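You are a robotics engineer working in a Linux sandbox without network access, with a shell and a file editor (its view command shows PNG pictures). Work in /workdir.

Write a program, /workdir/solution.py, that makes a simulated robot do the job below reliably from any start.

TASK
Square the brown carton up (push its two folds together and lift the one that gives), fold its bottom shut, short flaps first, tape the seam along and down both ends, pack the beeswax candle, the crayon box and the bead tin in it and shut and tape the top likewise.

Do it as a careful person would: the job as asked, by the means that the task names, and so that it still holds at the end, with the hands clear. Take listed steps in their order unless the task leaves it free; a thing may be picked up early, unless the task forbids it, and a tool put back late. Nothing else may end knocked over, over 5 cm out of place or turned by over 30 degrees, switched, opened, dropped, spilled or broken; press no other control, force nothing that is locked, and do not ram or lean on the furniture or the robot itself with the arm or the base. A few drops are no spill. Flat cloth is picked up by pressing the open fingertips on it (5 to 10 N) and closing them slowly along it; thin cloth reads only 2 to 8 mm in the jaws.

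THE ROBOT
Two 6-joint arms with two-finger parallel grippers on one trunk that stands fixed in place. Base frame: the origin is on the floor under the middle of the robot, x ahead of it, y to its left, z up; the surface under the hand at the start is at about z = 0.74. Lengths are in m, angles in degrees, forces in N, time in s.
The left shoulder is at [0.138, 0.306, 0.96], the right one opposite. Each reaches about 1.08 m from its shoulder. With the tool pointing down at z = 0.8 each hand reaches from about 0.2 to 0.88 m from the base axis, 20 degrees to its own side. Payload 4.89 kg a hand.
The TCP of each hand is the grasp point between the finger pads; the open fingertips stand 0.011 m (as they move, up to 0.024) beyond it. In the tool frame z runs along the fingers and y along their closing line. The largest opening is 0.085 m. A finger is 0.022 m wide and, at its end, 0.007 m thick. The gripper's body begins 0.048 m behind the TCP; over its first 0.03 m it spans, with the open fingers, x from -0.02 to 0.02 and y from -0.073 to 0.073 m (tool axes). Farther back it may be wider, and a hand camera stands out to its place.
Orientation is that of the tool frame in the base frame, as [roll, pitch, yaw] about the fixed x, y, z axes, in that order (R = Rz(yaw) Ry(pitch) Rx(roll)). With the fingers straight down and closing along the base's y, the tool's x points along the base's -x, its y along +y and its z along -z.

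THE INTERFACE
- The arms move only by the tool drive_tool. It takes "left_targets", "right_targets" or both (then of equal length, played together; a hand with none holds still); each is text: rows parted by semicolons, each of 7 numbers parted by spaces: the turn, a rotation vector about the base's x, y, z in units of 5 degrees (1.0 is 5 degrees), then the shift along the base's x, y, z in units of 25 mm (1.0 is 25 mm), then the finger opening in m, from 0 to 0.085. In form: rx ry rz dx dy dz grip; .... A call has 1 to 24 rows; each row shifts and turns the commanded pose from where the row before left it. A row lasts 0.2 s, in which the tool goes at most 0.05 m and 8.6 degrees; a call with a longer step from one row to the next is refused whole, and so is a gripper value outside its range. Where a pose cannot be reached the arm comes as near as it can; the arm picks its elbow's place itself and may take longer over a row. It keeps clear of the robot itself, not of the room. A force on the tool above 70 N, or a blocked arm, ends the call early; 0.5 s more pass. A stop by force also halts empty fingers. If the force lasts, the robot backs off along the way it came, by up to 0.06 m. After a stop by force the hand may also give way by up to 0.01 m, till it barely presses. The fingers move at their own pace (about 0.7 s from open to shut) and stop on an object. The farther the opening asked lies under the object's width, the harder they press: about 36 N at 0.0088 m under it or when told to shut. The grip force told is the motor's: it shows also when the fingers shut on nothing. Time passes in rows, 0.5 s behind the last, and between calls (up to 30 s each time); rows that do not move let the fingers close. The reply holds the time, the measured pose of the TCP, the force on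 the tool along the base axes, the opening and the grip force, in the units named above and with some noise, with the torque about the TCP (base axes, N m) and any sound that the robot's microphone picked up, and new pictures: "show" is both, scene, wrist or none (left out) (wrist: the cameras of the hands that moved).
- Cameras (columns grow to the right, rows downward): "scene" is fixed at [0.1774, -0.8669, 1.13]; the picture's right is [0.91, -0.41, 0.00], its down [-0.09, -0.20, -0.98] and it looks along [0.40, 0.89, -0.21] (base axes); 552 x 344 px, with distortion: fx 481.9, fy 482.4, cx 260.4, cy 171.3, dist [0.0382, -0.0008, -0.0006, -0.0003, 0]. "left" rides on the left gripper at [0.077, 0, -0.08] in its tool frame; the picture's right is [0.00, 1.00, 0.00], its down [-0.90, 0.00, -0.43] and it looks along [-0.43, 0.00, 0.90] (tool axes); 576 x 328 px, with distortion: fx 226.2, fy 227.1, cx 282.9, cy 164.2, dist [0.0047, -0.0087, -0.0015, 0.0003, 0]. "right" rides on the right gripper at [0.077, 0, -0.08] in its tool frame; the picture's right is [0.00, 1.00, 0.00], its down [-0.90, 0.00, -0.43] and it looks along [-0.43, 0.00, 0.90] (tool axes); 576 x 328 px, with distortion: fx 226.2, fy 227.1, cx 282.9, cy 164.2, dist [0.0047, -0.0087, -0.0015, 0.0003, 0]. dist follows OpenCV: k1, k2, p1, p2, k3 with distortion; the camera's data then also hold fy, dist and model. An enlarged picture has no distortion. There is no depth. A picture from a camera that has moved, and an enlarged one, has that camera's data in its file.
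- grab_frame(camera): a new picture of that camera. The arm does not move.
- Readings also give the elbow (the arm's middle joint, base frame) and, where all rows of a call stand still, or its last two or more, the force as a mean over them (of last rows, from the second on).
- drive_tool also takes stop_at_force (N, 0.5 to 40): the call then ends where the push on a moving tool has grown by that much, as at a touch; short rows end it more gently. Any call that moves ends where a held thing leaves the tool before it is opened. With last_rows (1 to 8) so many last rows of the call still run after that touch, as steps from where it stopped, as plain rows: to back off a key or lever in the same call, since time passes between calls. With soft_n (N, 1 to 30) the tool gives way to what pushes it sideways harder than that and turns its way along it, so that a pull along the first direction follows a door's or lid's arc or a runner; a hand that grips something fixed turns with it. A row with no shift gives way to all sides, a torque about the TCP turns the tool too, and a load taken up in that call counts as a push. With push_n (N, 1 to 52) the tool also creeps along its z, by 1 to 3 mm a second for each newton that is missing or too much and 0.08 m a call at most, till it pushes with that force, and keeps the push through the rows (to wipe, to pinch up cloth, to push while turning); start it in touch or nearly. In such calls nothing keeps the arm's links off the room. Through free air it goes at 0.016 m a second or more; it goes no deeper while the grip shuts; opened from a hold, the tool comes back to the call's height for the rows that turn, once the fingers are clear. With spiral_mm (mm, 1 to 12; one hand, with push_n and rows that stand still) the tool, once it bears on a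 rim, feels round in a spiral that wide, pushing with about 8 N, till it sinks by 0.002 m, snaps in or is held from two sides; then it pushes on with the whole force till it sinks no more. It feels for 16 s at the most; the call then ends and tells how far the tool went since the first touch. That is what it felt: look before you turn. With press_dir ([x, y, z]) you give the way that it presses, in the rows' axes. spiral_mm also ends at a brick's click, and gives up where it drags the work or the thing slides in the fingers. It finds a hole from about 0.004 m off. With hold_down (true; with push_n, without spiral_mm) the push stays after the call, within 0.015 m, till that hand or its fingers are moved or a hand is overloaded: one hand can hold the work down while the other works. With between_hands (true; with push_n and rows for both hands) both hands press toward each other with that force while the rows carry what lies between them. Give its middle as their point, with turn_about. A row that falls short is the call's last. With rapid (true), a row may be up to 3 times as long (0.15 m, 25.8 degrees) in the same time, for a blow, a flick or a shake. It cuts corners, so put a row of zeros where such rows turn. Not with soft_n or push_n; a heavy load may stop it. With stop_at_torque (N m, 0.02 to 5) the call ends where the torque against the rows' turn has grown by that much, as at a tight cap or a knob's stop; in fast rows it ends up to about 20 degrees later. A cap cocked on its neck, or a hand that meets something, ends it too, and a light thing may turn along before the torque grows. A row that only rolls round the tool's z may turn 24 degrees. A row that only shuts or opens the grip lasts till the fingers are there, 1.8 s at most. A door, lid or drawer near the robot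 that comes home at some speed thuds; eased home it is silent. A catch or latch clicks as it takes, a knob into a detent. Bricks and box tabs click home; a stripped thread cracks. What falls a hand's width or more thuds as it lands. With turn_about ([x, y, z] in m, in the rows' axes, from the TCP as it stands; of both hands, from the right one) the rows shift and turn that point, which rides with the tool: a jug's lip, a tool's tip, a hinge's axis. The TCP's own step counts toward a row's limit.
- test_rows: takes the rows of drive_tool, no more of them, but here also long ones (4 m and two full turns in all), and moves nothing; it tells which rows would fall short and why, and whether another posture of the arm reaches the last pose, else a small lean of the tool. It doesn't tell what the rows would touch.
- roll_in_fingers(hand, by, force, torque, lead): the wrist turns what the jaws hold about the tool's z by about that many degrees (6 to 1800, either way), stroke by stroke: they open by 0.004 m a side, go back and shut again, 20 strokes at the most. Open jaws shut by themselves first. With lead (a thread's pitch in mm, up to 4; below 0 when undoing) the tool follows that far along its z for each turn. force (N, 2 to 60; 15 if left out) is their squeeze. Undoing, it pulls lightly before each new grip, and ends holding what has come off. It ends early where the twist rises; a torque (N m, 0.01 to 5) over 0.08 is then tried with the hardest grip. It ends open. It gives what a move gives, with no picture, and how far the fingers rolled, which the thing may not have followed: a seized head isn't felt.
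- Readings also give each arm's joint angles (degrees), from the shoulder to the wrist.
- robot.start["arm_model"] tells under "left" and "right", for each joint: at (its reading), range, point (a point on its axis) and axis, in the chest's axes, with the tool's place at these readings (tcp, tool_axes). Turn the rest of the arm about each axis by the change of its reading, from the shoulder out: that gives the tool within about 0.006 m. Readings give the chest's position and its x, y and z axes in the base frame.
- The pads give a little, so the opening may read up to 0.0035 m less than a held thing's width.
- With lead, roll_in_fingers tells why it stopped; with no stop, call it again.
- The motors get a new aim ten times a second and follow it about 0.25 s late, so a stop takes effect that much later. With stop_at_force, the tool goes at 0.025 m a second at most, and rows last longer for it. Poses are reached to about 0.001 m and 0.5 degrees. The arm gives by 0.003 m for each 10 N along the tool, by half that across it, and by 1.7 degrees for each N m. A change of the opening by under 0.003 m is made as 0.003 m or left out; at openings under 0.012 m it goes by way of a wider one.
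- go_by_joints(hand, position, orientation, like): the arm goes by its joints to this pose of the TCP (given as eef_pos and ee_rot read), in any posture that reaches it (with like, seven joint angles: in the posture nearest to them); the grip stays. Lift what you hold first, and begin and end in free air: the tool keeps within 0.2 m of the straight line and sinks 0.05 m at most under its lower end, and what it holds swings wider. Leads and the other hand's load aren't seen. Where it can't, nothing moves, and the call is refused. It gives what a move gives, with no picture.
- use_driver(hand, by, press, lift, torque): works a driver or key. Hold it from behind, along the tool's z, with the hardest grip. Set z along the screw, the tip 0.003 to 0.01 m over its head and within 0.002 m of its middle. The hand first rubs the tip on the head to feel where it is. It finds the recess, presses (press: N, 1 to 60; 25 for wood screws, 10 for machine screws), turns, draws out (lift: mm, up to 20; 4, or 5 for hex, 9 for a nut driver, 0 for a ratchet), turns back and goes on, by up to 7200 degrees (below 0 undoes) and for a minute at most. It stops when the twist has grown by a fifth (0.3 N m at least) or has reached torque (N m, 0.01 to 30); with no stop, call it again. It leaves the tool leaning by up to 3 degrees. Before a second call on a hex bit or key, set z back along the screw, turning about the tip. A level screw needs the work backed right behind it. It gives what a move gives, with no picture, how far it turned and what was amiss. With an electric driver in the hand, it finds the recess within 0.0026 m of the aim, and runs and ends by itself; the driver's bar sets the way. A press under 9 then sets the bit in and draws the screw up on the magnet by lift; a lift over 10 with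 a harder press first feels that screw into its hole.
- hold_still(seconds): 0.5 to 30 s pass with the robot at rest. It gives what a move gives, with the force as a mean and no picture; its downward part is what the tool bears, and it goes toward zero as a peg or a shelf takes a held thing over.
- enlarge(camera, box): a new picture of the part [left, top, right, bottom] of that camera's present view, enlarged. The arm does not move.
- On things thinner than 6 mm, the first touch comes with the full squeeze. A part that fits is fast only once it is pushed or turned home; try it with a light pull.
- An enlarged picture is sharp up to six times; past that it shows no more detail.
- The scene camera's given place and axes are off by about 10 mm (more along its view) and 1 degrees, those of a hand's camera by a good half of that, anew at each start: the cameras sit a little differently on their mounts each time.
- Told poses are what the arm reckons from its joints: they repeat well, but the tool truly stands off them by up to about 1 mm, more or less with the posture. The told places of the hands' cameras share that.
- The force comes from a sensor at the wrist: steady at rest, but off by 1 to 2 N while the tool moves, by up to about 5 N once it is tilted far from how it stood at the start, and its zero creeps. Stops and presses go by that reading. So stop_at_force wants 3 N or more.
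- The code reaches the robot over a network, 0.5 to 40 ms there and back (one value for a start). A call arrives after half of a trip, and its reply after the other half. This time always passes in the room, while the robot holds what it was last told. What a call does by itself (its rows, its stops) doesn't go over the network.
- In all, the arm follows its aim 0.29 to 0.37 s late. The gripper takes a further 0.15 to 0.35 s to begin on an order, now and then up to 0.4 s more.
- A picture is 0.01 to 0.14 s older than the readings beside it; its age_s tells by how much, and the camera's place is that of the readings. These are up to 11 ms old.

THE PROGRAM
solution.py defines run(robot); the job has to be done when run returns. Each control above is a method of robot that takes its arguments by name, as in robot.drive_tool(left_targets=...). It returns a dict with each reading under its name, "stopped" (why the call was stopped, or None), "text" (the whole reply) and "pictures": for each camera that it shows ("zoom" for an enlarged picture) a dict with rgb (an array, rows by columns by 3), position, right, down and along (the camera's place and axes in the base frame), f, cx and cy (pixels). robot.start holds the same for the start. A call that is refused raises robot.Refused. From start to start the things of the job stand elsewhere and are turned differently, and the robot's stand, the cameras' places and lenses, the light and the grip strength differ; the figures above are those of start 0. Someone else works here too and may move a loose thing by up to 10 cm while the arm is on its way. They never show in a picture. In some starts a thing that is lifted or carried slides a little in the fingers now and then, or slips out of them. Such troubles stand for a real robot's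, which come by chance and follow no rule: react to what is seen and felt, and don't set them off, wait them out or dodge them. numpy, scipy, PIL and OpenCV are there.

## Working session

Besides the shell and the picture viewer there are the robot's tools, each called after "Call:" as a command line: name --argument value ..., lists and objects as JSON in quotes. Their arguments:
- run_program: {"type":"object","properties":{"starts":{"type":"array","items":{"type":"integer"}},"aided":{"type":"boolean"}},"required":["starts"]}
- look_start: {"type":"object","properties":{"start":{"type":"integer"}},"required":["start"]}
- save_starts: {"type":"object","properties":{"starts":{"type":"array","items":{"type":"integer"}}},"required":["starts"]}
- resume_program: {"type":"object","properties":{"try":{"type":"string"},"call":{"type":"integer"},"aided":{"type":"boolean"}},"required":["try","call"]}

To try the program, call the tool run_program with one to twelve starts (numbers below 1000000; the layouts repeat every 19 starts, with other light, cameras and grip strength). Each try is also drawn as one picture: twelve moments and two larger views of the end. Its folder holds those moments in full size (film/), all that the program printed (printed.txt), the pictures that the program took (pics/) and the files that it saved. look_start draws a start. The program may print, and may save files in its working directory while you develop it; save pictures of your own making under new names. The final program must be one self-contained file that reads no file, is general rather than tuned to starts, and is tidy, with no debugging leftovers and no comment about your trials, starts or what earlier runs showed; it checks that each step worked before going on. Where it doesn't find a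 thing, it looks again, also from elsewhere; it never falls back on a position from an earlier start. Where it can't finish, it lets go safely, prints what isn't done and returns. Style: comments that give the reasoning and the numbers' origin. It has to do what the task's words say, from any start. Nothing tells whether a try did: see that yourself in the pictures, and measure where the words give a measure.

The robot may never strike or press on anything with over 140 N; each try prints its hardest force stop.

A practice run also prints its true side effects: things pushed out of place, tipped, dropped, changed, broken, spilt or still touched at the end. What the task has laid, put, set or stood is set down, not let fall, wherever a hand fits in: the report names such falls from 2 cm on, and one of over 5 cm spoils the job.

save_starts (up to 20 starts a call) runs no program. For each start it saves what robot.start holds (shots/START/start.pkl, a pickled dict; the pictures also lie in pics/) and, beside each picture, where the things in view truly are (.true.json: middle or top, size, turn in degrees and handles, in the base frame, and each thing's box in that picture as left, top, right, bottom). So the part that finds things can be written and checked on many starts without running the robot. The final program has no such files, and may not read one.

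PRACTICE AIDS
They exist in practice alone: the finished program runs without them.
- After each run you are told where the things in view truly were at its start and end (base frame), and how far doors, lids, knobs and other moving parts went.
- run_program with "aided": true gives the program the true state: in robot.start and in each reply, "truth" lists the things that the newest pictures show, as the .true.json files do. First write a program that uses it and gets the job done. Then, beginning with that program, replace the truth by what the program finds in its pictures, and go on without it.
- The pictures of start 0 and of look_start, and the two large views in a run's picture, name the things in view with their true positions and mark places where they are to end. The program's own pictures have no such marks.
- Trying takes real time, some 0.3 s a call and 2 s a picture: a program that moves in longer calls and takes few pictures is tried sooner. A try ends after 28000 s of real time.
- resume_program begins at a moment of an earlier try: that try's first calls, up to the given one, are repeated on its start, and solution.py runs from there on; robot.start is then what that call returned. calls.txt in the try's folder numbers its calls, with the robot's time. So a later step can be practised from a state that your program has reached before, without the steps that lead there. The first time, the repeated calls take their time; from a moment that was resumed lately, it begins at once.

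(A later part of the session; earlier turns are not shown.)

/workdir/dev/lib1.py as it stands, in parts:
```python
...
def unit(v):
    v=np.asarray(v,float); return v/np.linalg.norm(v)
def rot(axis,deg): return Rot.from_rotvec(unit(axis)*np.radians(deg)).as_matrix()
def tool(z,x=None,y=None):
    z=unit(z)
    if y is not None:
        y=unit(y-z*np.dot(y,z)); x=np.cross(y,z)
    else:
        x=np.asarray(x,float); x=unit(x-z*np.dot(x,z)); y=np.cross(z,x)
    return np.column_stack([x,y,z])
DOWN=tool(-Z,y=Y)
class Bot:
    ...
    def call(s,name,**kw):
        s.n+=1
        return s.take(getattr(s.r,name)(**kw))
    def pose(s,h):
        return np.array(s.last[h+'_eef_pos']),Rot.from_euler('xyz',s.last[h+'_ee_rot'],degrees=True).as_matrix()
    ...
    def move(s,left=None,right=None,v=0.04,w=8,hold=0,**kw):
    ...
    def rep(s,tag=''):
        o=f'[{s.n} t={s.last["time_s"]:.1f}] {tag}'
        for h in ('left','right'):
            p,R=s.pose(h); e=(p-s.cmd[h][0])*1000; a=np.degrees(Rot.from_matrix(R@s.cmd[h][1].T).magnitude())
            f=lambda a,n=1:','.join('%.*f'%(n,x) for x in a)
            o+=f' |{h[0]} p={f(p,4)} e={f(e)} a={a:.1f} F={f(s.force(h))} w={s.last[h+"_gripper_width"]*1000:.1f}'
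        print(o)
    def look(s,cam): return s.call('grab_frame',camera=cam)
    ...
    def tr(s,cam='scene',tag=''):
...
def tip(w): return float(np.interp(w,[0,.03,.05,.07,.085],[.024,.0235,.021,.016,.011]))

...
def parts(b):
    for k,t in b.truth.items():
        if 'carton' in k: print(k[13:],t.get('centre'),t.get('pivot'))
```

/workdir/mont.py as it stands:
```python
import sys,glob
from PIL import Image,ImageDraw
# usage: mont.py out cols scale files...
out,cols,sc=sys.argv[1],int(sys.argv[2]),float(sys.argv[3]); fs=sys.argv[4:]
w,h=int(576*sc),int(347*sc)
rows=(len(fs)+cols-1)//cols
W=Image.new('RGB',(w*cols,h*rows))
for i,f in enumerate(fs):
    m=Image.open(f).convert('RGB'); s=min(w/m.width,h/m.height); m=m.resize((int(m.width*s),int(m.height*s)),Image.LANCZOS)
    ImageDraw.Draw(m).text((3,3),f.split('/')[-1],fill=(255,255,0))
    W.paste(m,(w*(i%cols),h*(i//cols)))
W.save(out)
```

View /workdir/m.png

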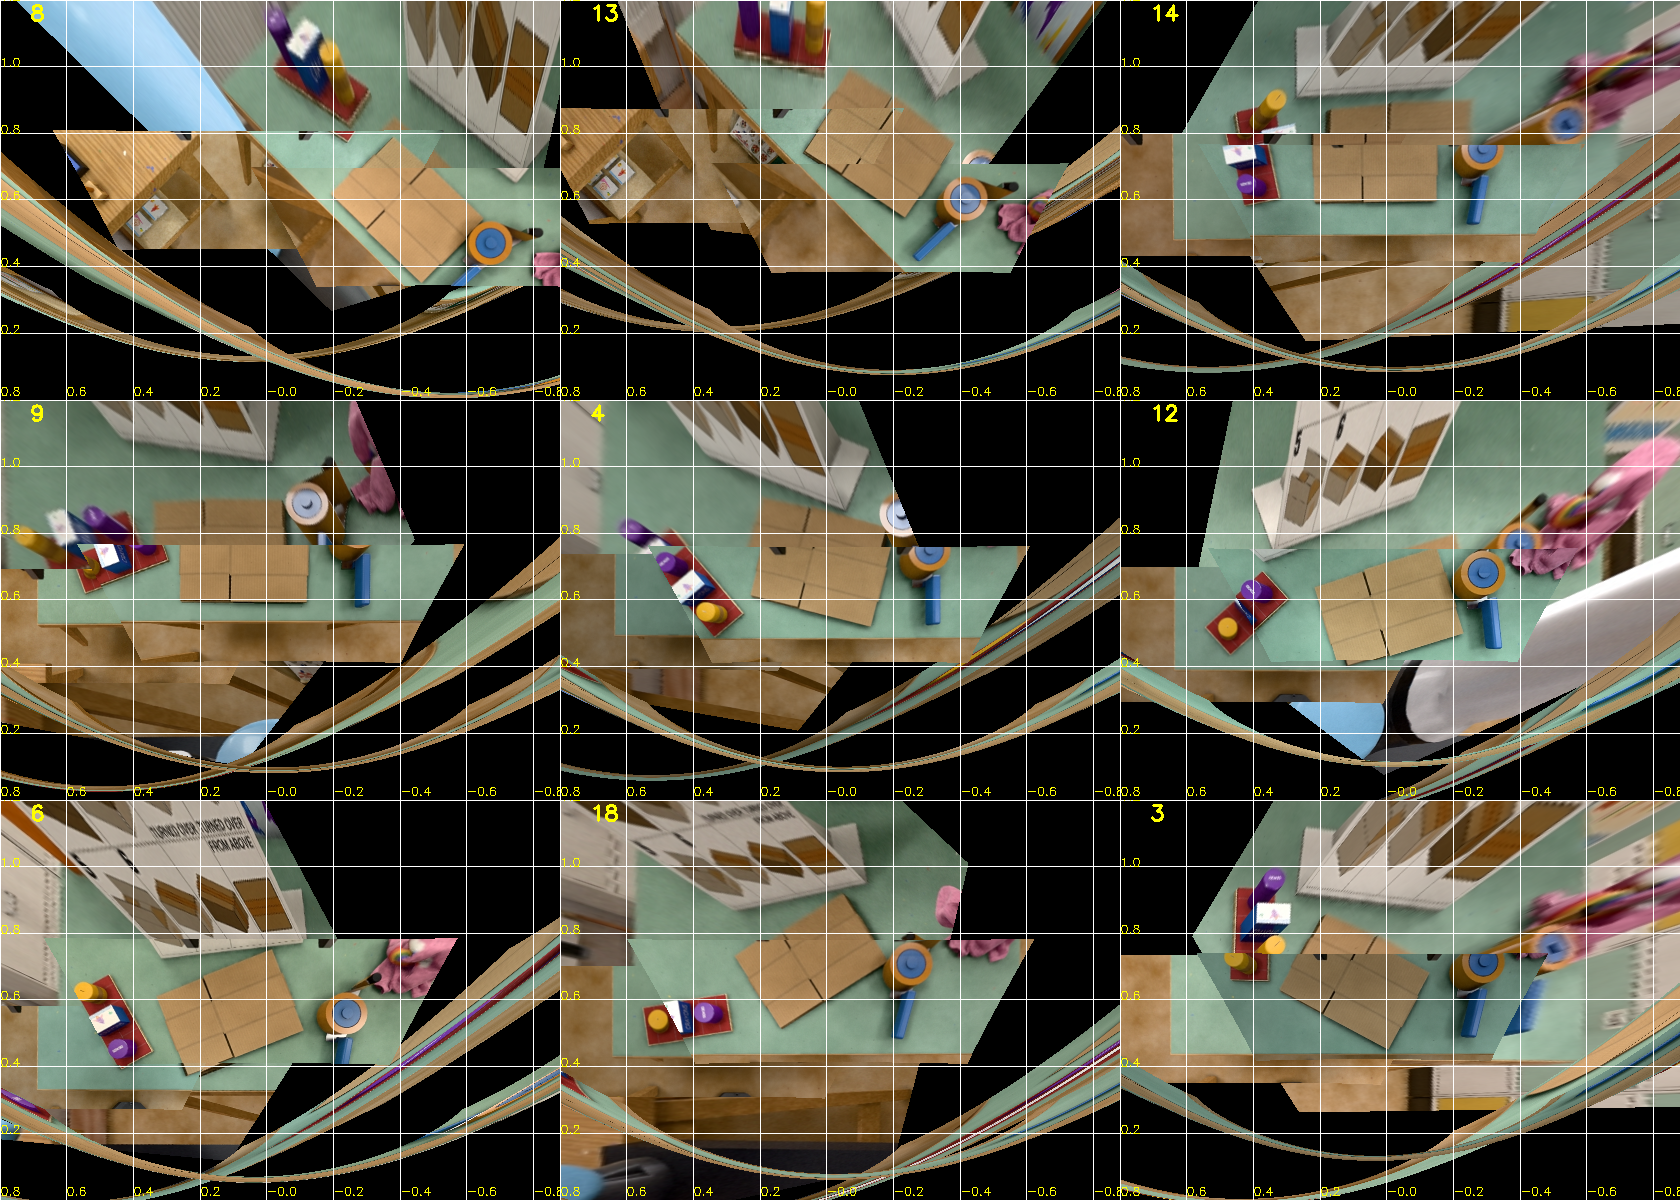

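```bash
cd /workdir; ls runs/002_start3/pics/*.png runs/003_start0/pics/*.png; python3 mont.py m.png 3 1 $(ls runs/003_start0/pics/*.png | tail -n +4 | head -12)
```

```text
runs/002_start3/pics/000_left.png
runs/002_start3/pics/000_right.png
runs/002_start3/pics/000_scene.png
runs/002_start3/pics/001_zoom.png
runs/002_start3/pics/002_zoom.png
runs/002_start3/pics/003_zoom.png
runs/002_start3/pics/004_zoom.png
runs/002_start3/pics/005_zoom.png
runs/002_start3/pics/006_zoom.png
runs/003_start0/pics/000_left.png
runs/003_start0/pics/000_right.png
runs/003_start0/pics/000_scene.png
runs/003_start0/pics/004_right.png
runs/003_start0/pics/006_right.png
runs/003_start0/pics/007_zoom.png
runs/003_start0/pics/009_right.png
runs/003_start0/pics/010_zoom.png
runs/003_start0/pics/013_right.png
runs/003_start0/pics/014_zoom.png
runs/003_start0/pics/016_right.png
runs/003_start0/pics/017_zoom.png
```

View /workdir/m.png

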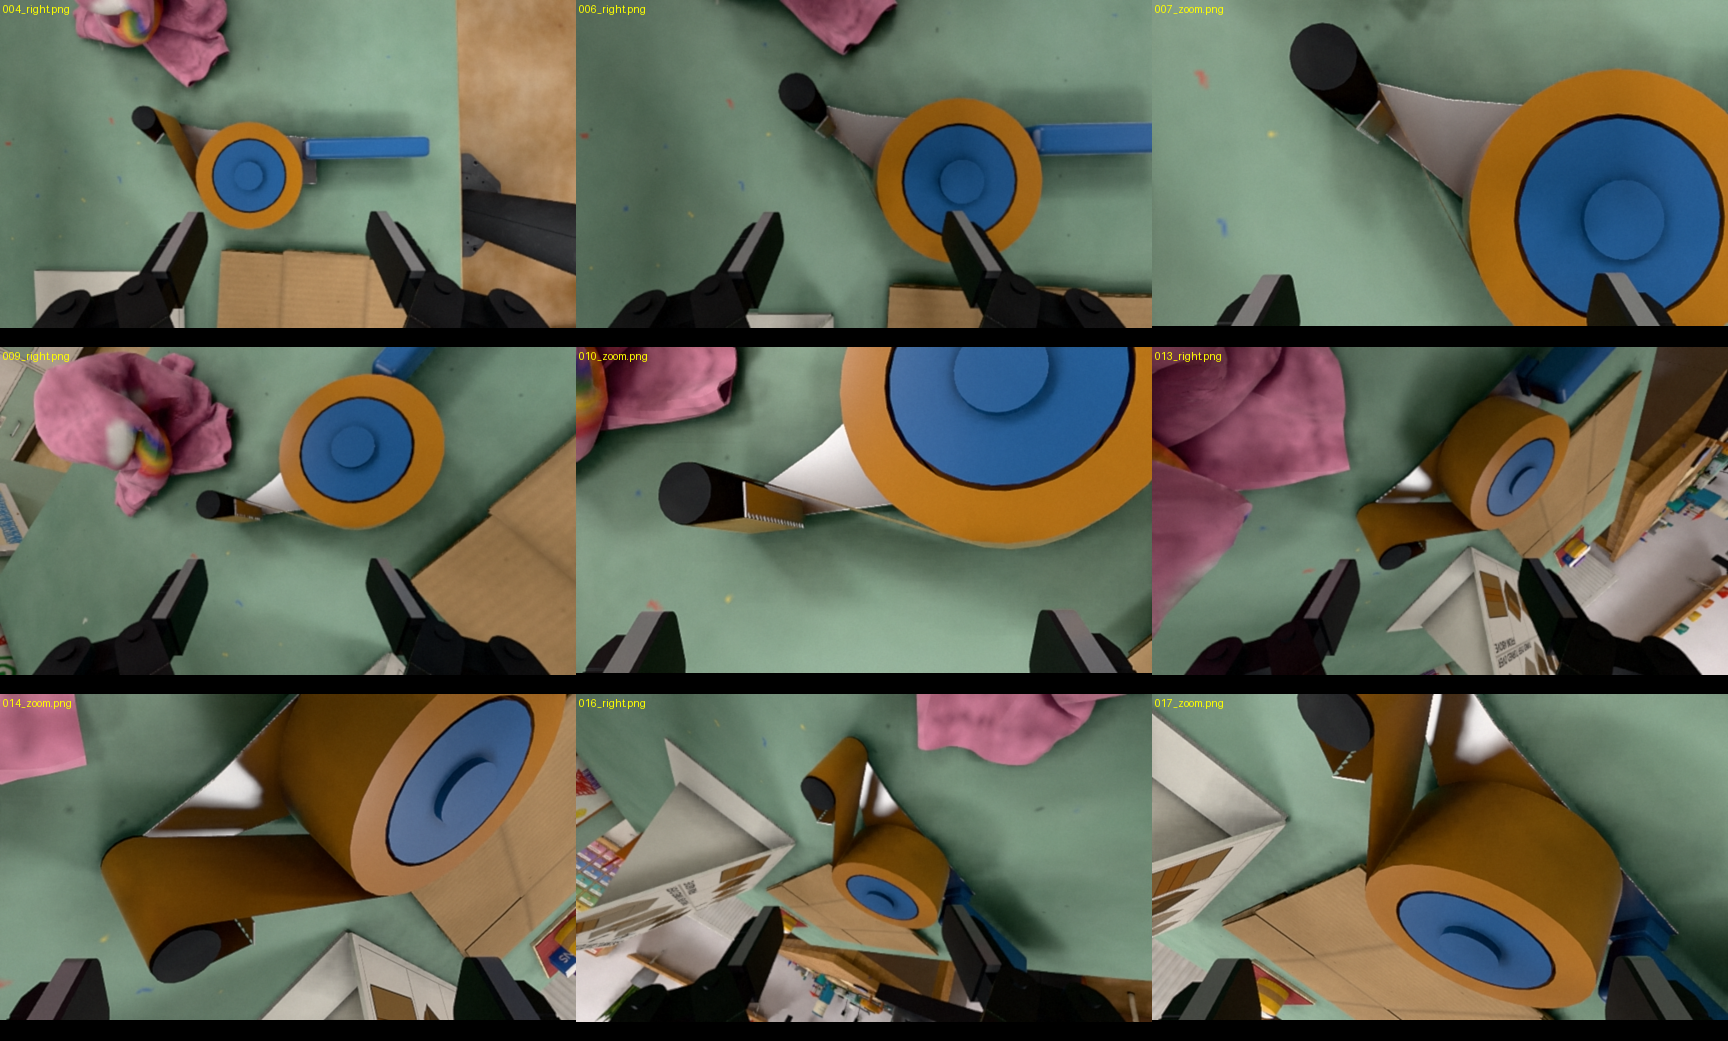

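```bash
cd /workdir; cat >> dev/lib1.py <<'E'
def shortpose(C,a,hz,sg,phi,off=0,lean=0):
    "sg=+1 far flap (right hand), -1 near flap (left hand)"
    r=np.interp(phi,[0,100],[0.062,0.054]); l=np.cross(Z,a)
    t=np.radians(phi); i=-sg*a; n=-np.cos(t)*i+np.sin(t)*Z; k=np.radians(lean)
    R=tool(np.sin(k)*i-np.cos(k)*Z,x=-sg*l)
    P=C+sg*0.1117*a+hz*Z+r*(np.sin(t)*i+np.cos(t)*Z)+n*(0.0015+off+0.007*abs(n@R[:,1]))
    return (P-0.024*R[:,2],R,0.0)
def longpose(C,a,hz,sg,phi,off=0,lean=30,op=0.06):
    r=np.interp(phi,[0,90],[0.058,0.05])
    l=np.cross(Z,a); t=np.radians(phi); i=-sg*l; n=-np.cos(t)*i+np.sin(t)*Z; k=np.radians(lean)
    R=tool(np.sin(k)*i-np.cos(k)*Z,x=-i)
    P=C+sg*0.0767*l+hz*Z+r*(np.sin(t)*i+np.cos(t)*Z)+n*(0.0015+off+0.011*abs(n@R[:,0]))
    return (P-tip(op)*R[:,2],R,op)
def flaps(b,C,a,hl):
    hs=hl-0.004
    def sf(ph,off=0,v=0.012,dz=0):
        b.move(left=[shortpose(C,a,hs+dz,-1,p,off,25) for p in ph],right=[shortpose(C,a,hs+dz,1,p,off) for p in ph],v=v,hold=2); b.rep('short %d'%ph[-1])
    def lf(ph,off=0,v=0.012,dz=0):
        b.move(left=[longpose(C,a,hl+dz,1,p,off) for p in ph],right=[longpose(C,a,hl+dz,-1,p,off) for p in ph],v=v,hold=2); b.rep('long %d'%ph[-1])
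    sf([0],0.015,0.04,0.03); sf([0],0.015,0.04); sf([0,15,30,45]); b.tr(); sf([60,75,90,103]); b.tr(); sf([90],0.11,0.04); b.tr()
    lf([0],0.02,0.04,0.05); lf([0],0.02,0.04); lf([0,15,30,45]); b.tr(); lf([60,75,90]); b.tr(); lf([93]); b.tr();  lf([90],0.06,0.02); b.tr()
def gunR(psi,a):
    n=rot(Z,psi)@X; d=np.cross(Z,n); t=np.radians(a)
    gx=-np.cos(t)*d-np.sin(t)*Z; gz=-n
    return np.column_stack([gx,np.cross(gz,gx),gz])
G=np.array([-0.052,-0.0175,0]); ROL=np.array([0.141,-0.048,0])
def gripT(phi): return tool([np.sin(np.radians(phi)),0,-np.cos(np.radians(phi))],y=Y)
def gp(P,a,psi=90,phi=35):
    Rg=gunR(psi,a); return (np.array(P)+Rg@(G-ROL),Rg@gripT(phi),0.0)
def gunrel(b):
    g=b.truth['blue tape gun']; p,R=b.pose('right'); T=gripT(35)@R.T
    print('gun rel',T@(np.array(g['centre'])-p)+G,T@(np.array(g['handles'][0])-p)+G,g['yaw'],g.get('tilt'))
E
cat > dev/e10.py <<'E'
def run(robot):
    b=Bot(robot); a=X; C=np.array([0.645,0.0605,0])
    flaps(b,C,a,0.917); parts(b)
    g=b.truth['blue tape gun']; Rg=rot(Z,g['yaw']); p=np.array(g['centre'])+Rg@G; R=Rg@gripT(35)
    b.move(right=[(p+0.25*Z,R,0.05),(p-0.06*R[:,2]+0.03*Z,R),(p,R)],left=([0.6,0.3,1.08],DOWN)); b.rep('at gun')
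    b.move(right=(p,R,0.0),hold=1); b.rep('grip'); b.look('right'); gunrel(b)
    b.move(right=[(p+0.03*Z,rot(Rg[:,0],25)@R),(p+0.1*Z,rot(Rg[:,0],90)@R),(p+0.25*Z,rot(Rg[:,0],90)@R)]); b.rep('lifted'); b.look('right'); gunrel(b)
E
cat dev/lib1.py dev/e10.py > solution.py; sed -i 's/a=X; C=np.array(\[0.645,0.0605,0\])/a=X; C=np.array([0.645,0.0605,0]); b.truth.setdefault("blue tape gun",dict(centre=[0.669,-0.248,0.769],yaw=-11))/' solution.py
```

```text
(no output)
```

Call:
resume_program --try "014_start14" --call 24 --aided true

```text
start 14: the program ran to its end; ended at 76 s after 23 calls; force stops 4, the hardest at 92 N; side effects: parcel gun is still touched; picture: runs/016_start14/film.png
truly, at the start (base frame, m): brown carton middle [0.712, 0.116, 0.742], turned -90.0 degrees; beeswax candle middle [0.802, 0.424, 0.765], turned 101.0 degrees; brown carton inside top [0.667, 0.115, 0.818], turned -90.0 degrees; crayon box middle [0.716, 0.407, 0.763], turned 101.0 degrees; bead tin middle [0.63, 0.39, 0.763], turned 101.0 degrees; brown carton back bottom flap middle [0.624, -0.035, 0.751], turned to 0.0 degrees (shut 90.0, open 0.0); brown carton right bottom flap middle [0.628, -0.07, 0.744], turned to -0.0 degrees (shut 90.0, open 0.0); brown carton back wall middle [0.713, -0.034, 0.751], turned to 178.0 degrees (shut 90.0, open 0.0); brown carton front bottom flap middle [0.623, 0.115, 0.742], turned to 0.0 degrees (shut 90.0, open 0.0); brown carton left bottom flap middle [0.627, 0.15, 0.748], turned to 0.0 degrees (shut 90.0, open 0.0); red project board middle [0.716, 0.407, 0.744], turned 101.0 degrees; brown carton left wall middle [0.712, 0.151, 0.748], turned to 2.0 degrees (shut 90.0, open 0.0); brown carton back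 top flap middle [0.802, -0.034, 0.751], turned to 0.0 degrees (shut 90.0, open 0.0); blue tape gun middle [0.669, -0.248, 0.769], turned -11.0 degrees; brown carton front top flap middle [0.801, 0.116, 0.742], turned to 0.0 degrees (shut 90.0, open 0.0); brown carton left top flap middle [0.797, 0.151, 0.748], turned to 0.0 degrees (shut 90.0, open 0.0)
truly, at the end (base frame, m): brown carton middle [0.639, 0.132, 0.866], turned -176.0 degrees; beeswax candle middle [0.802, 0.424, 0.765], turned 101.0 degrees; crayon box middle [0.716, 0.407, 0.763], turned 101.0 degrees; bead tin middle [0.63, 0.39, 0.763], turned 101.0 degrees; blue tape gun middle [0.668, -0.262, 1.036], turned -8.0 degrees; brown carton front bottom flap middle [0.639, 0.131, 0.955], turned to 1.3 degrees (shut 90.0, open 0.0); brown carton back bottom flap middle [0.644, -0.021, 0.955], turned to 1.3 degrees (shut 90.0, open 0.0); brown carton back wall middle [0.644, -0.022, 0.866], turned to 92.4 degrees (shut 90.0, open 0.0); brown carton right bottom flap middle [0.559, 0.048, 0.938], turned to 50.4 degrees (shut 90.0, open 0.0); brown carton left bottom flap middle [0.723, 0.062, 0.937], turned to 51.3 degrees (shut 90.0, open 0.0); brown carton back top flap middle [0.644, -0.021, 0.778], turned to 0.7 degrees (shut 90.0, open 0.0); brown carton right wall middle [0.53, 0.047, 0.866], turned to 87.6 degrees (shut 90.0, open 0.0); brown carton front top flap middle [0.639, 0.131, 0.778], turned to 1.1 degrees (shut 90.0, open 0.0); brown carton left wall middle [0.753, 0.063, 0.866], turned to 87.6 degrees (shut 90.0, open 0.0); red project board middle [0.716, 0.407, 0.744], turned 101.0 degrees; brown carton right top flap middle [0.53, 0.048, 0.782], turned to 0.0 degrees (shut 90.0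, open 0.0)
truly, parts that move: brown carton back bottom flap turns from 90 (shut) to 0 (open) degrees: 0 at the start, 0 to 4.2 on the way, 1.3 at the end; brown carton right bottom flap turns from 90 (shut) to 0 (open) degrees: -0 at the start, -0 to 99.8 on the way, 50.4 at the end; brown carton back wall turns from 90 (shut) to 0 (open) degrees: 178 at the start, 90 to 178 on the way, 92.4 at the end; brown carton front bottom flap turns from 90 (shut) to 0 (open) degrees: 0 at the start, 0 to 4.1 on the way, 1.3 at the end; brown carton left bottom flap turns from 90 (shut) to 0 (open) degrees: 0 at the start, 0 to 101.4 on the way, 51.3 at the end; brown carton left wall turns from 90 (shut) to 0 (open) degrees: 2 at the start, 2 to 90 on the way, 87.6 at the end; brown carton back top flap turns from 90 (shut) to 0 (open) degrees: 0 at the start, 0 to 1.2 on the way, 0.7 at the end; brown carton front top flap turns from 90 (shut) to 0 (open) degrees: 0 at the start, 0 to 1.1 on the way, 1.1 at the end
imit at 84 N (the reading
[13 t=63.2] long 90 |l p=0.6494,0.1524,0.9874 e=0.0,0.0,0.0 a=0.0 F=-1.6,7.2,4.1 w=62.3 |r p=0.6497,-0.0308,0.9885 e=0.0,0.0,0.0 a=0.0 F=-1.8,-9.1,6.5 w=63.7
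 back B=4 back T=1 back wall=90 front B=4 front T=0 left B=52 left T=0 left wall=90 right B=51 right T=0 right wall=90 c=[0.646, 0.137, 0.866] yaw=-179.0 tilt=90
   stopped: stopped in row 6 (right hand): the force on the tool passed its limit at 92 N (the reading
[15 t=64.9] long 93 |l p=0.6512,0.1486,0.9736 e=0.0,0.0,0.0 a=0.0 F=-1.0,14.2,5.6 w=69.3 |r p=0.6516,-0.0257,0.9728 e=0.0,0.0,0.0 a=0.0 F=-1.0,-16.5,7.0 w=78.4
 back B=4 back T=1 back wall=90 front B=4 front T=0 left B=52 left T=0 left wall=90 right B=51 right T=0 right wall=90 c=[0.648, 0.136, 0.866] yaw=-179.0 tilt=90
   stopped: stopped in row 4 (right hand): the force on the tool passed its limit at 82 N (the reading
[17 t=66.1] long 90 |l p=0.6531,0.1445,0.9804 e=0.0,0.0,0.0 a=0.0 F=0.0,9.7,-0.4 w=72.8 |r p=0.6522,-0.0199,0.9890 e=0.0,0.0,0.0 a=0.0 F=2.4,-11.9,2.0 w=85.8
 back B=4 back T=1 back wall=90 front B=4 front T=0 left B=51 left T=0 left wall=90 right B=51 right T=0 right wall=90 c=[0.651, 0.121, 0.875] yaw=-180.0 tilt=84
 [0.651, 0.121, 0.875] None
inside None None
back bottom flap [0.653, -0.019, 0.979] [0.653, -0.026, 0.942]
front bottom flap [0.652, 0.128, 0.963] [0.651, 0.127, 0.925]
back wall [0.652, -0.031, 0.891] [0.542, -0.03, 0.893]
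right bottom flap [0.57, 0.052, 0.955] [0.54, 0.049, 0.931]
left bottom flap [0.734, 0.053, 0.952] [0.764, 0.051, 0.928]
right wall [0.539, 0.044, 0.884] [0.541, 0.119, 0.876]
left wall [0.763, 0.046, 0.882] [0.762, -0.029, 0.89]
back top flap [0.651, -0.041, 0.803] [0.651, -0.037, 0.841]
front top flap [0.65, 0.111, 0.786] [0.65, 0.116, 0.824]
right top flap [0.538, 0.035, 0.8] [0.539, 0.039, 0.838]
left top flap [0.762, 0.037, 0.797] [0.763, 0.041, 0.835]
[19 t=70.9] at gun |l p=0.5994,0.2979,1.0819 e=-0.6,-2.1,1.9 a=0.3 F=-0.6,0.0,0.1 w=60.5 |r p=0.6137,-0.2529,0.7687 e=-0.9,2.4,-0.3 a=0.1 F=-0.2,-1.1,-0.5 w=50.0
[20 t=72.4] grip |l p=0.5995,0.2978,1.0818 e=-0.5,-2.2,1.8 a=0.3 F=-0.4,-0.2,0.1 w=60.5 |r p=0.6132,-0.2533,0.7687 e=-1.4,2.0,-0.3 a=0.1 F=-0.4,-0.7,-0.1 w=22.0
gun rel [ 0.0026 -0.0005  0.0002] [-0.0911 -0.0166  0.0004] -12.0 0
[22 t=76.4] lifted |l p=0.5995,0.2975,1.0814 e=-0.5,-2.5,1.4 a=0.3 F=-0.2,0.0,0.1 w=60.5 |r p=0.6133,-0.2534,1.0194 e=-1.3,1.9,0.4 a=0.5 F=1.4,-2.7,-3.1 w=22.0
gun rel [ 0.0032 -0.0004 -0.0022] [-0.0902 -0.0172  0.0041] -8.0 90
```

```bash
cd /workdir
python3 - <<'E'
s=open('/workdir/dev/lib1.py').read()
s=s.replace("r=np.interp(phi,[0,100],[0.062,0.054]); l=np.cross(Z,a)","r=np.interp(phi,[0,140],[0.062,0.050]); l=np.cross(Z,a)")
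s=s.replace("R=tool(np.sin(k)*i-np.cos(k)*Z,x=-sg*l)","R=tool(np.sin(k)*i-np.cos(k)*Z,x=-i)").replace("off+0.007*abs(n@R[:,1])","off+0.011*abs(n@R[:,0])")
open('/workdir/dev/lib1.py','w').write(s)
E
cat > dev/e11.py <<'E'
def run(robot):
    b=Bot(robot); a=X; C=np.array([0.645,0.0605,0]); hl=0.917
    hs=hl-0.004
    def sf(ph,off=0,v=0.012,dz=0,**k):
        b.move(left=[shortpose(C,a,hs+dz,-1,p,off,18) for p in ph],right=[shortpose(C,a,hs+dz,1,p,off) for p in ph],v=v,hold=2,**k); b.rep('short %d'%ph[-1])
    b.move(right=([0.7,-0.1,1.06],rot(Z,90)@DOWN,0.0)); print(b.last['right_joint angles'])
    b.move(right=([0.75,-0.05,1.04],rot(Z,179)@DOWN,0.0)); print(b.last['right_joint angles'])
    sf([0],0.015,0.04,0.025); sf([0],0.015,0.04); sf([0,15,30,45,60,75,90,105,120]); b.tr(); sf([130]); b.tr(); sf([138]); b.tr();  sf([145]); b.tr(); sf([120,100,80],0.004); b.tr()
    sf([90],0.11,0.04); b.tr(); parts(b)
E
cat dev/lib1.py dev/e11.py > solution.py
```

```text
(no output)
```

Call:
resume_program --try "014_start14" --call 24 --aided true

```text
start 14: the program ran to its end; ended at 67 s after 16 calls; force stops 0; side effects: none; picture: runs/017_start14/film.png
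truly, at the start (base frame, m): brown carton middle [0.712, 0.116, 0.742], turned -90.0 degrees; beeswax candle middle [0.802, 0.424, 0.765], turned 101.0 degrees; brown carton inside top [0.667, 0.115, 0.818], turned -90.0 degrees; crayon box middle [0.716, 0.407, 0.763], turned 101.0 degrees; bead tin middle [0.63, 0.39, 0.763], turned 101.0 degrees; brown carton back bottom flap middle [0.624, -0.035, 0.751], turned to 0.0 degrees (shut 90.0, open 0.0); brown carton right bottom flap middle [0.628, -0.07, 0.744], turned to -0.0 degrees (shut 90.0, open 0.0); brown carton back wall middle [0.713, -0.034, 0.751], turned to 178.0 degrees (shut 90.0, open 0.0); brown carton front bottom flap middle [0.623, 0.115, 0.742], turned to 0.0 degrees (shut 90.0, open 0.0); brown carton left bottom flap middle [0.627, 0.15, 0.748], turned to 0.0 degrees (shut 90.0, open 0.0); red project board middle [0.716, 0.407, 0.744], turned 101.0 degrees; brown carton left wall middle [0.712, 0.151, 0.748], turned to 2.0 degrees (shut 90.0, open 0.0); brown carton back top flap middle [0.802, -0.034, 0.751], turned to 0.0 degrees (shut 90.0, open 0.0); blue tape gun middle [0.669, -0.248, 0.769], turned -11.0 degrees; brown carton front top flap middle [0.801, 0.116, 0.742], turned to 0.0 degrees (shut 90.0, open 0.0); brown carton left top flap middle [0.797, 0.151, 0.748], turned to 0.0 degrees (shut 90.0, open 0.0)
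truly, at the end (base frame, m): brown carton middle [0.64, 0.136, 0.866], turned 179.0 degrees; beeswax candle middle [0.802, 0.424, 0.765], turned 101.0 degrees; brown carton inside top [0.639, 0.06, 0.911], turned 179.0 degrees; crayon box middle [0.716, 0.407, 0.763], turned 101.0 degrees; bead tin middle [0.63, 0.39, 0.763], turned 101.0 degrees; brown carton right bottom flap middle [0.562, 0.06, 0.923], turned to 74.7 degrees (shut 90.0, open 0.0); brown carton left bottom flap middle [0.711, 0.059, 0.917], turned to 83.9 degrees (shut 90.0, open 0.0); brown carton front bottom flap middle [0.64, 0.136, 0.955], turned to 0.0 degrees (shut 90.0, open 0.0); brown carton back bottom flap middle [0.635, -0.017, 0.955], turned to 0.0 degrees (shut 90.0, open 0.0); brown carton left wall middle [0.749, 0.058, 0.866], turned to 88.6 degrees (shut 90.0, open 0.0); brown carton right wall middle [0.525, 0.061, 0.866], turned to 88.6 degrees (shut 90.0, open 0.0); brown carton back wall middle [0.635, -0.017, 0.866], turned to 91.4 degrees (shut 90.0, open 0.0); brown carton left top flap middle [0.749, 0.058, 0.782], turned to 0.0 degrees (shut 90.0, open 0.0); brown carton right top flap middle [0.525, 0.061, 0.782], turned to 0.0 degrees (shut 90.0, open 0.0); brown carton front top flap middle [0.64, 0.136, 0.778], turned to 0.2 degrees (shut 90.0, open 0.0); brown carton back top flap middle [0.635, -0.017, 0.778], turned to 0.2 degrees (shut 90.0, open 0.0)
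truly, parts that move: brown carton back bottom flap turns from 90 (shut) to 0 (open) degrees: 0 at the start, 0 to 0 on the way, 0 at the end; brown carton right bottom flap turns from 90 (shut) to 0 (open) degrees: -0 at the start, -0 to 136.8 on the way, 74.7 at the end; brown carton back wall turns from 90 (shut) to 0 (open) degrees: 178 at the start, 90.8 to 178 on the way, 91.4 at the end; brown carton front bottom flap turns from 90 (shut) to 0 (open) degrees: 0 at the start, 0 to 0 on the way, 0 at the end; brown carton left bottom flap turns from 90 (shut) to 0 (open) degrees: 0 at the start, 0 to 153.7 on the way, 83.9 at the end; brown carton left wall turns from 90 (shut) to 0 (open) degrees: 2 at the start, 2 to 89.2 on the way, 88.6 at the end; brown carton back top flap turns from 90 (shut) to 0 (open) degrees: 0 at the start, 0 to 0.2 on the way, 0.2 at the end; brown carton front top flap turns from 90 (shut) to 0 (open) degrees: 0 at the start, 0 to 0.3 on the way, 0.2 at the end
0.0607,0.9185 e=0.4,0.2,0.2 a=0.4 F=2.4,0.3,3.3 w=0.0 |r p=0.7072,0.0617,0.9182 e=-1.2,1.2,1.0 a=0.4 F=-0.9,-0.9,4.7 w=0.0
 back B=0 back T=-0 back wall=91 front B=0 front T=0 left B=126 left T=0 left wall=89 right B=115 right T=0 right wall=89 c=[0.638, 0.137, 0.866] yaw=179.0 tilt=90
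[7 t=60.0] short 130 |l p=0.5726,0.0608,0.9122 e=0.8,0.3,0.8 a=0.4 F=1.9,0.3,2.9 w=0.0 |r p=0.7111,0.0613,0.9116 e=-1.1,0.8,0.7 a=0.2 F=-1.1,-0.3,3.9 w=0.0
 back B=0 back T=0 back wall=91 front B=0 front T=0 left B=138 left T=0 left wall=89 right B=123 right T=0 right wall=89 c=[0.638, 0.137, 0.866] yaw=179.0 tilt=90
[9 t=61.3] short 138 |l p=0.5684,0.0606,0.9063 e=0.4,0.1,0.0 a=0.4 F=2.5,0.9,2.1 w=0.0 |r p=0.7151,0.0614,0.9066 e=-0.8,0.9,0.4 a=0.3 F=-2.0,-1.8,4.0 w=0.0
 back B=0 back T=0 back wall=91 front B=0 front T=0 left B=147 left T=0 left wall=89 right B=131 right T=0 right wall=89 c=[0.638, 0.137, 0.866] yaw=179.0 tilt=90
[11 t=62.6] short 145 |l p=0.5647,0.0608,0.9023 e=0.3,0.3,0.5 a=0.4 F=1.2,-0.4,3.6 w=0.0 |r p=0.7183,0.0618,0.9027 e=-1.1,1.3,0.6 a=0.2 F=-2.4,-1.2,2.8 w=0.0
 back B=0 back T=-0 back wall=91 front B=0 front T=0 left B=154 left T=0 left wall=89 right B=137 right T=0 right wall=89 c=[0.638, 0.137, 0.866] yaw=179.0 tilt=90
[13 t=64.9] short 80 |l p=0.5784,0.0602,0.9521 e=-0.6,-0.3,-0.2 a=0.4 F=-0.4,-0.5,0.9 w=0.0 |r p=0.7028,0.0612,0.9530 e=-0.9,0.7,-0.9 a=0.2 F=0.5,-0.7,-0.1 w=0.0
 back B=0 back T=0 back wall=91 front B=0 front T=0 left B=84 left wall=89 right B=78 right T=0 right wall=89 c=[0.64, 0.136, 0.866] yaw=179.0 tilt=90
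[15 t=66.5] short 90 |l p=0.5795,0.0608,1.0501 e=-0.7,0.3,-0.6 a=0.4 F=-0.1,-0.4,0.6 w=0.0 |r p=0.7021,0.0613,1.0469 e=-0.3,0.8,-1.6 a=0.2 F=0.8,-0.6,0.2 w=0.0
 back B=0 back T=0 back wall=91 front B=0 front T=0 left B=84 left wall=89 right B=75 right T=0 right wall=89 c=[0.64, 0.136, 0.866] yaw=179.0 tilt=90
 [0.64, 0.136, 0.866] None
inside None None
right bottom flap [0.562, 0.06, 0.923] [0.525, 0.061, 0.913]
left bottom flap [0.711, 0.059, 0.917] [0.749, 0.058, 0.913]
front bottom flap [0.64, 0.136, 0.955] [0.64, 0.136, 0.917]
back bottom flap [0.635, -0.017, 0.955] [0.635, -0.017, 0.917]
left wall [0.749, 0.058, 0.866] [0.745, -0.017, 0.866]
right wall [0.525, 0.061, 0.866] [0.53, 0.136, 0.866]
back wall [0.635, -0.017, 0.866] [0.525, -0.014, 0.866]
right top flap [0.525, 0.061, 0.782] [0.525, 0.061, 0.82]
front top flap [0.64, 0.136, 0.778] [0.64, 0.136, 0.816]
back top flap [0.635, -0.017, 0.778] [0.635, -0.017, 0.816]
```

```bash
cd /workdir
cat > dev/e12.py <<'E'
def run(robot):
    b=Bot(robot); a=rot(Z,-1)@X; C=np.array([0.637,0.0595,0]); hl=0.917
    hs=hl-0.004
    def sf(ph,off=0,v=0.015,dz=0,**k):
        b.move(left=[shortpose(C,a,hs+dz,-1,p,off,18) for p in ph],right=[shortpose(C,a,hs+dz,1,p,off) for p in ph],v=v,**k)
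    def lf(ph,off=0,v=0.012,dz=0,**k):
        b.move(left=[longpose(C,a,hl+dz,1,p,off) for p in ph],right=[longpose(C,a,hl+dz,-1,p,off) for p in ph],v=v,hold=2,**k); b.rep('long %d'%ph[-1])
    sf([80],0.02,0.04); sf([80,100,115,128]); b.tr(tag='held'); b.call('hold_still',seconds=25); sf([110,90,70],0.004); b.tr(tag='after hold')
    for i in range(3): sf([80,100,115,128,110,90,70])
    sf([70],0.01); b.tr(tag='after repeats')
    sf([90],0.11,0.04)
    b.move(right=([0.7,-0.1,1.06],rot(Z,90)@DOWN,0.06))
    lf([0],0.02,0.04,0.05); lf([0],0.02,0.04); lf([0,15,30,45,60],stop_at_force=20); b.tr()
E
cat dev/lib1.py dev/e12.py > solution.py
```

```text
(no output)
```

Call:
resume_program --try "017_start14" --call 40 --aided true

```text
start 14: the program ran to its end; ended at 118 s after 17 calls; force stops 0; side effects: parcel back bottom is still touched; parcel front bottom is still touched; picture: runs/018_start14/film.png
truly, at the start (base frame, m): brown carton middle [0.712, 0.116, 0.742], turned -90.0 degrees; beeswax candle middle [0.802, 0.424, 0.765], turned 101.0 degrees; brown carton inside top [0.667, 0.115, 0.818], turned -90.0 degrees; crayon box middle [0.716, 0.407, 0.763], turned 101.0 degrees; bead tin middle [0.63, 0.39, 0.763], turned 101.0 degrees; brown carton back bottom flap middle [0.624, -0.035, 0.751], turned to 0.0 degrees (shut 90.0, open 0.0); brown carton right bottom flap middle [0.628, -0.07, 0.744], turned to -0.0 degrees (shut 90.0, open 0.0); brown carton back wall middle [0.713, -0.034, 0.751], turned to 178.0 degrees (shut 90.0, open 0.0); brown carton front bottom flap middle [0.623, 0.115, 0.742], turned to 0.0 degrees (shut 90.0, open 0.0); brown carton left bottom flap middle [0.627, 0.15, 0.748], turned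 to 0.0 degrees (shut 90.0, open 0.0); red project board middle [0.716, 0.407, 0.744], turned 101.0 degrees; brown carton left wall middle [0.712, 0.151, 0.748], turned to 2.0 degrees (shut 90.0, open 0.0); brown carton back top flap middle [0.802, -0.034, 0.751], turned to 0.0 degrees (shut 90.0, open 0.0); blue tape gun middle [0.669, -0.248, 0.769], turned -11.0 degrees; brown carton front top flap middle [0.801, 0.116, 0.742], turned to 0.0 degrees (shut 90.0, open 0.0); brown carton left top flap middle [0.797, 0.151, 0.748], turned to 0.0 degrees (shut 90.0, open 0.0)
truly, at the end (base frame, m): brown carton middle [0.639, 0.137, 0.867], turned 179.0 degrees; beeswax candle middle [0.802, 0.424, 0.765], turned 101.0 degrees; crayon box middle [0.716, 0.407, 0.763], turned 101.0 degrees; bead tin middle [0.63, 0.39, 0.763], turned 101.0 degrees; brown carton front bottom flap middle [0.639, 0.13, 0.955], turned to 10.8 degrees (shut 90.0, open 0.0); brown carton back bottom flap middle [0.635, -0.011, 0.955], turned to 9.3 degrees (shut 90.0, open 0.0); brown carton back wall middle [0.635, -0.017, 0.866], turned to 90.4 degrees (shut 90.0, open 0.0); brown carton right bottom flap middle [0.562, 0.062, 0.923], turned to 75.2 degrees (shut 90.0, open 0.0); brown carton left bottom flap middle [0.71, 0.059, 0.917], turned to 83.8 degrees (shut 90.0, open 0.0); brown carton right wall middle [0.525, 0.063, 0.867], turned to 89.6 degrees (shut 90.0, open 0.0); brown carton left wall middle [0.748, 0.058, 0.867], turned to 89.6 degrees (shut 90.0, open 0.0); brown carton front top flap middle [0.639, 0.137, 0.778], turned to 0.2 degrees (shut 90.0, open 0.0); brown carton back top flap middle [0.635, -0.016, 0.778], turned to 0.4 degrees (shut 90.0, open 0.0); brown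 carton right top flap middle [0.525, 0.063, 0.782], turned to 0.0 degrees (shut 90.0, open 0.0); brown carton left top flap middle [0.748, 0.058, 0.782], turned to 0.0 degrees (shut 90.0, open 0.0); blue tape gun middle [0.669, -0.248, 0.769], turned -11.0 degrees
truly, parts that move: brown carton back bottom flap turns from 90 (shut) to 0 (open) degrees: 0 at the start, 0 to 9.3 on the way, 9.3 at the end; brown carton right bottom flap turns from 90 (shut) to 0 (open) degrees: -0 at the start, -0 to 136.8 on the way, 75.2 at the end; brown carton back wall turns from 90 (shut) to 0 (open) degrees: 178 at the start, 90.4 to 178 on the way, 90.4 at the end; brown carton front bottom flap turns from 90 (shut) to 0 (open) degrees: 0 at the start, 0 to 10.8 on the way, 10.8 at the end; brown carton left bottom flap turns from 90 (shut) to 0 (open) degrees: 0 at the start, 0 to 153.7 on the way, 83.8 at the end; brown carton left wall turns from 90 (shut) to 0 (open) degrees: 2 at the start, 2 to 89.6 on the way, 89.6 at the end; brown carton back top flap turns from 90 (shut) to 0 (open) degrees: 0 at the start, 0 to 0.4 on the way, 0.4 at the end; brown carton front top flap turns from 90 (shut) to 0 (open) degrees: 0 at the start, 0 to 0.3 on the way, 0.2 at the end
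held back B=0 back T=0 back wall=92 front B=0 front T=0 left B=128 left wall=88 right B=128 right T=0 right wall=88 c=[0.64, 0.136, 0.866] yaw=179.0 tilt=90
after hold back B=0 back T=0 back wall=92 front B=0 front T=0 left B=84 left wall=88 right B=75 right T=0 right wall=88 c=[0.64, 0.136, 0.866] yaw=179.0 tilt=90
after repeats back B=0 back T=0 back wall=93 front B=0 front T=0 left B=84 left T=0 left wall=87 right B=75 right T=0 right wall=87 c=[0.641, 0.136, 0.866] yaw=179.0 tilt=90
[14 t=113.8] long 0 |l p=0.6398,0.1771,1.0409 e=0.8,0.6,-0.1 a=0.2 F=0.3,-0.8,-1.2 w=60.9 |r p=0.6364,-0.0589,1.0423 e=1.4,-1.4,1.3 a=0.3 F=2.4,-0.9,0.8 w=59.8
[15 t=115.2] long 0 |l p=0.6397,0.1769,0.9907 e=0.7,0.4,-0.3 a=0.1 F=-0.1,-0.4,-1.0 w=60.9 |r p=0.6368,-0.0590,0.9923 e=1.8,-1.5,1.3 a=0.3 F=1.8,-1.5,1.1 w=59.8
   stopped: stopped in row 6 (right hand): the force on the tool changed by as much as was asked; the 
[16 t=117.7] long 60 |l p=0.6387,0.1445,0.9901 e=0.0,0.0,0.0 a=0.0 F=-0.1,4.0,-1.6 w=68.9 |r p=0.6385,-0.0273,0.9924 e=0.0,0.0,0.0 a=0.0 F=2.2,-5.6,0.8 w=60.5
 back B=9 back T=0 back wall=90 front B=11 front T=0 left B=84 left T=0 left wall=90 right B=75 right T=0 right wall=90 c=[0.639, 0.137, 0.867] yaw=179.0 tilt=90
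```

```bash
cd /workdir
python3 - <<'E'
s=open('/workdir/dev/lib1.py').read()
i=s.index('def shortpose'); j=s.index('def gunR')
s=s[:i]+'''def onflap(H,i,phi,r,R,w,off=0,finger=0):
    "hand pose whose fingertip (finger=+-1: that one of the open pair along tool y) lies on the flap hinged at H that folds toward i"
    t=np.radians(phi); n=-np.cos(t)*i+np.sin(t)*Z
    P=H+r*(np.sin(t)*i+np.cos(t)*Z)+n*(0.0015+off+0.011*abs(n@R[:,0])+0.0035*abs(n@R[:,1]))
    return (P-tip(w)*R[:,2]-finger*(w/2+0.0035)*R[:,1],R,w)
def leaning(i,deg): return tool(np.sin(np.radians(deg))*i-np.cos(np.radians(deg))*Z,x=-i)
def flaps(b,C,a,hl):
    hs=hl-0.004; l=np.cross(Z,a); e=-0.012*l; RA=tool(-Z,x=-l); fs=np.sign(RA[:,1]@a)
    def far(p,off=0): return onflap(C+e+0.1117*a+hs*Z,-a,p,np.interp(p,[0,90],[.06,.066]),RA,0.085,off,fs)
    def near(p,off=0): return onflap(C+e-0.1117*a+hs*Z,a,p,np.interp(p,[0,90],[.06,.04]),leaning(a,40),0.0,off)
    def lng(sg,p,off=0,lean=55): return onflap(C+sg*0.0767*l+hl*Z,-sg*l,p,np.interp(p,[0,90],[.062,.048]),leaning(-sg*l,lean),0.05,off)
    up=lambda P,dz: (P[0]+dz*Z,P[1],P[2])
    b.move(left=[up(near(0,.03),.04),near(0,.015)],right=[up(far(0,.015),.04),far(0,.015)]); b.rep('at')
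    for seq in (((0,0),(12,12),(25,27),(40,48)),((52,66),(64,82),(76,94),(88,102),(98,105))):
        b.move(left=[near(q) for p,q in seq],right=[far(p) for p,q in seq],v=0.012,hold=2); b.rep('short'); b.tr()
    P=near(105); b.move(left=[(P[0]-0.03*P[1][:,2],P[1]),(P[0]-0.12*P[1][:,2],P[1])],v=0.02); b.tr(tag='held')
    P=lng(1,0,0.02); b.move(left=[(C-0.17*a+0.15*l+(hl+0.08)*Z,leaning(unit(a-l),50),0.05),up(P,0.02),P]); b.rep('long')
    for seq in ((0,10,20),(35,55)):
        b.move(left=[lng(1,p) for p in seq],v=0.01,hold=2); b.rep('long %d'%seq[-1]); b.tr()
    P=lng(-1,0,0.02,35)
    b.move(right=[up(far(98),0.11),up(P,0.06),P],v=0.03); b.tr(tag='A out')
    b.move(left=[lng(1,p,0,q) for p,q in ((70,48),(82,42),(90,35))]+[lng(1,90,-0.002,35)],v=0.012,hold=2); b.rep('left shut'); b.tr()
    for seq in ((0,10,20,35),(55,70,82,90)):
        b.move(right=[lng(-1,p,0,35) for p in seq],v=0.012,hold=2); b.rep('right %d'%seq[-1]); b.tr()
    b.move(left=lng(1,90,0.07,35),right=lng(-1,90,0.07,35),v=0.015); b.tr(tag='free')
'''+s[j:]
open('/workdir/dev/lib1.py','w').write(s)
E
cat dev/lib1.py dev/e10.py > solution.py; sed -i 's/a=X; C=np.array(\[0.645,0.0605,0\])/a=X; C=np.array([0.645,0.0605,0]); b.truth.setdefault("blue tape gun",dict(centre=[0.669,-0.248,0.769],yaw=-11))/' solution.py
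```

```text
(no output)
```

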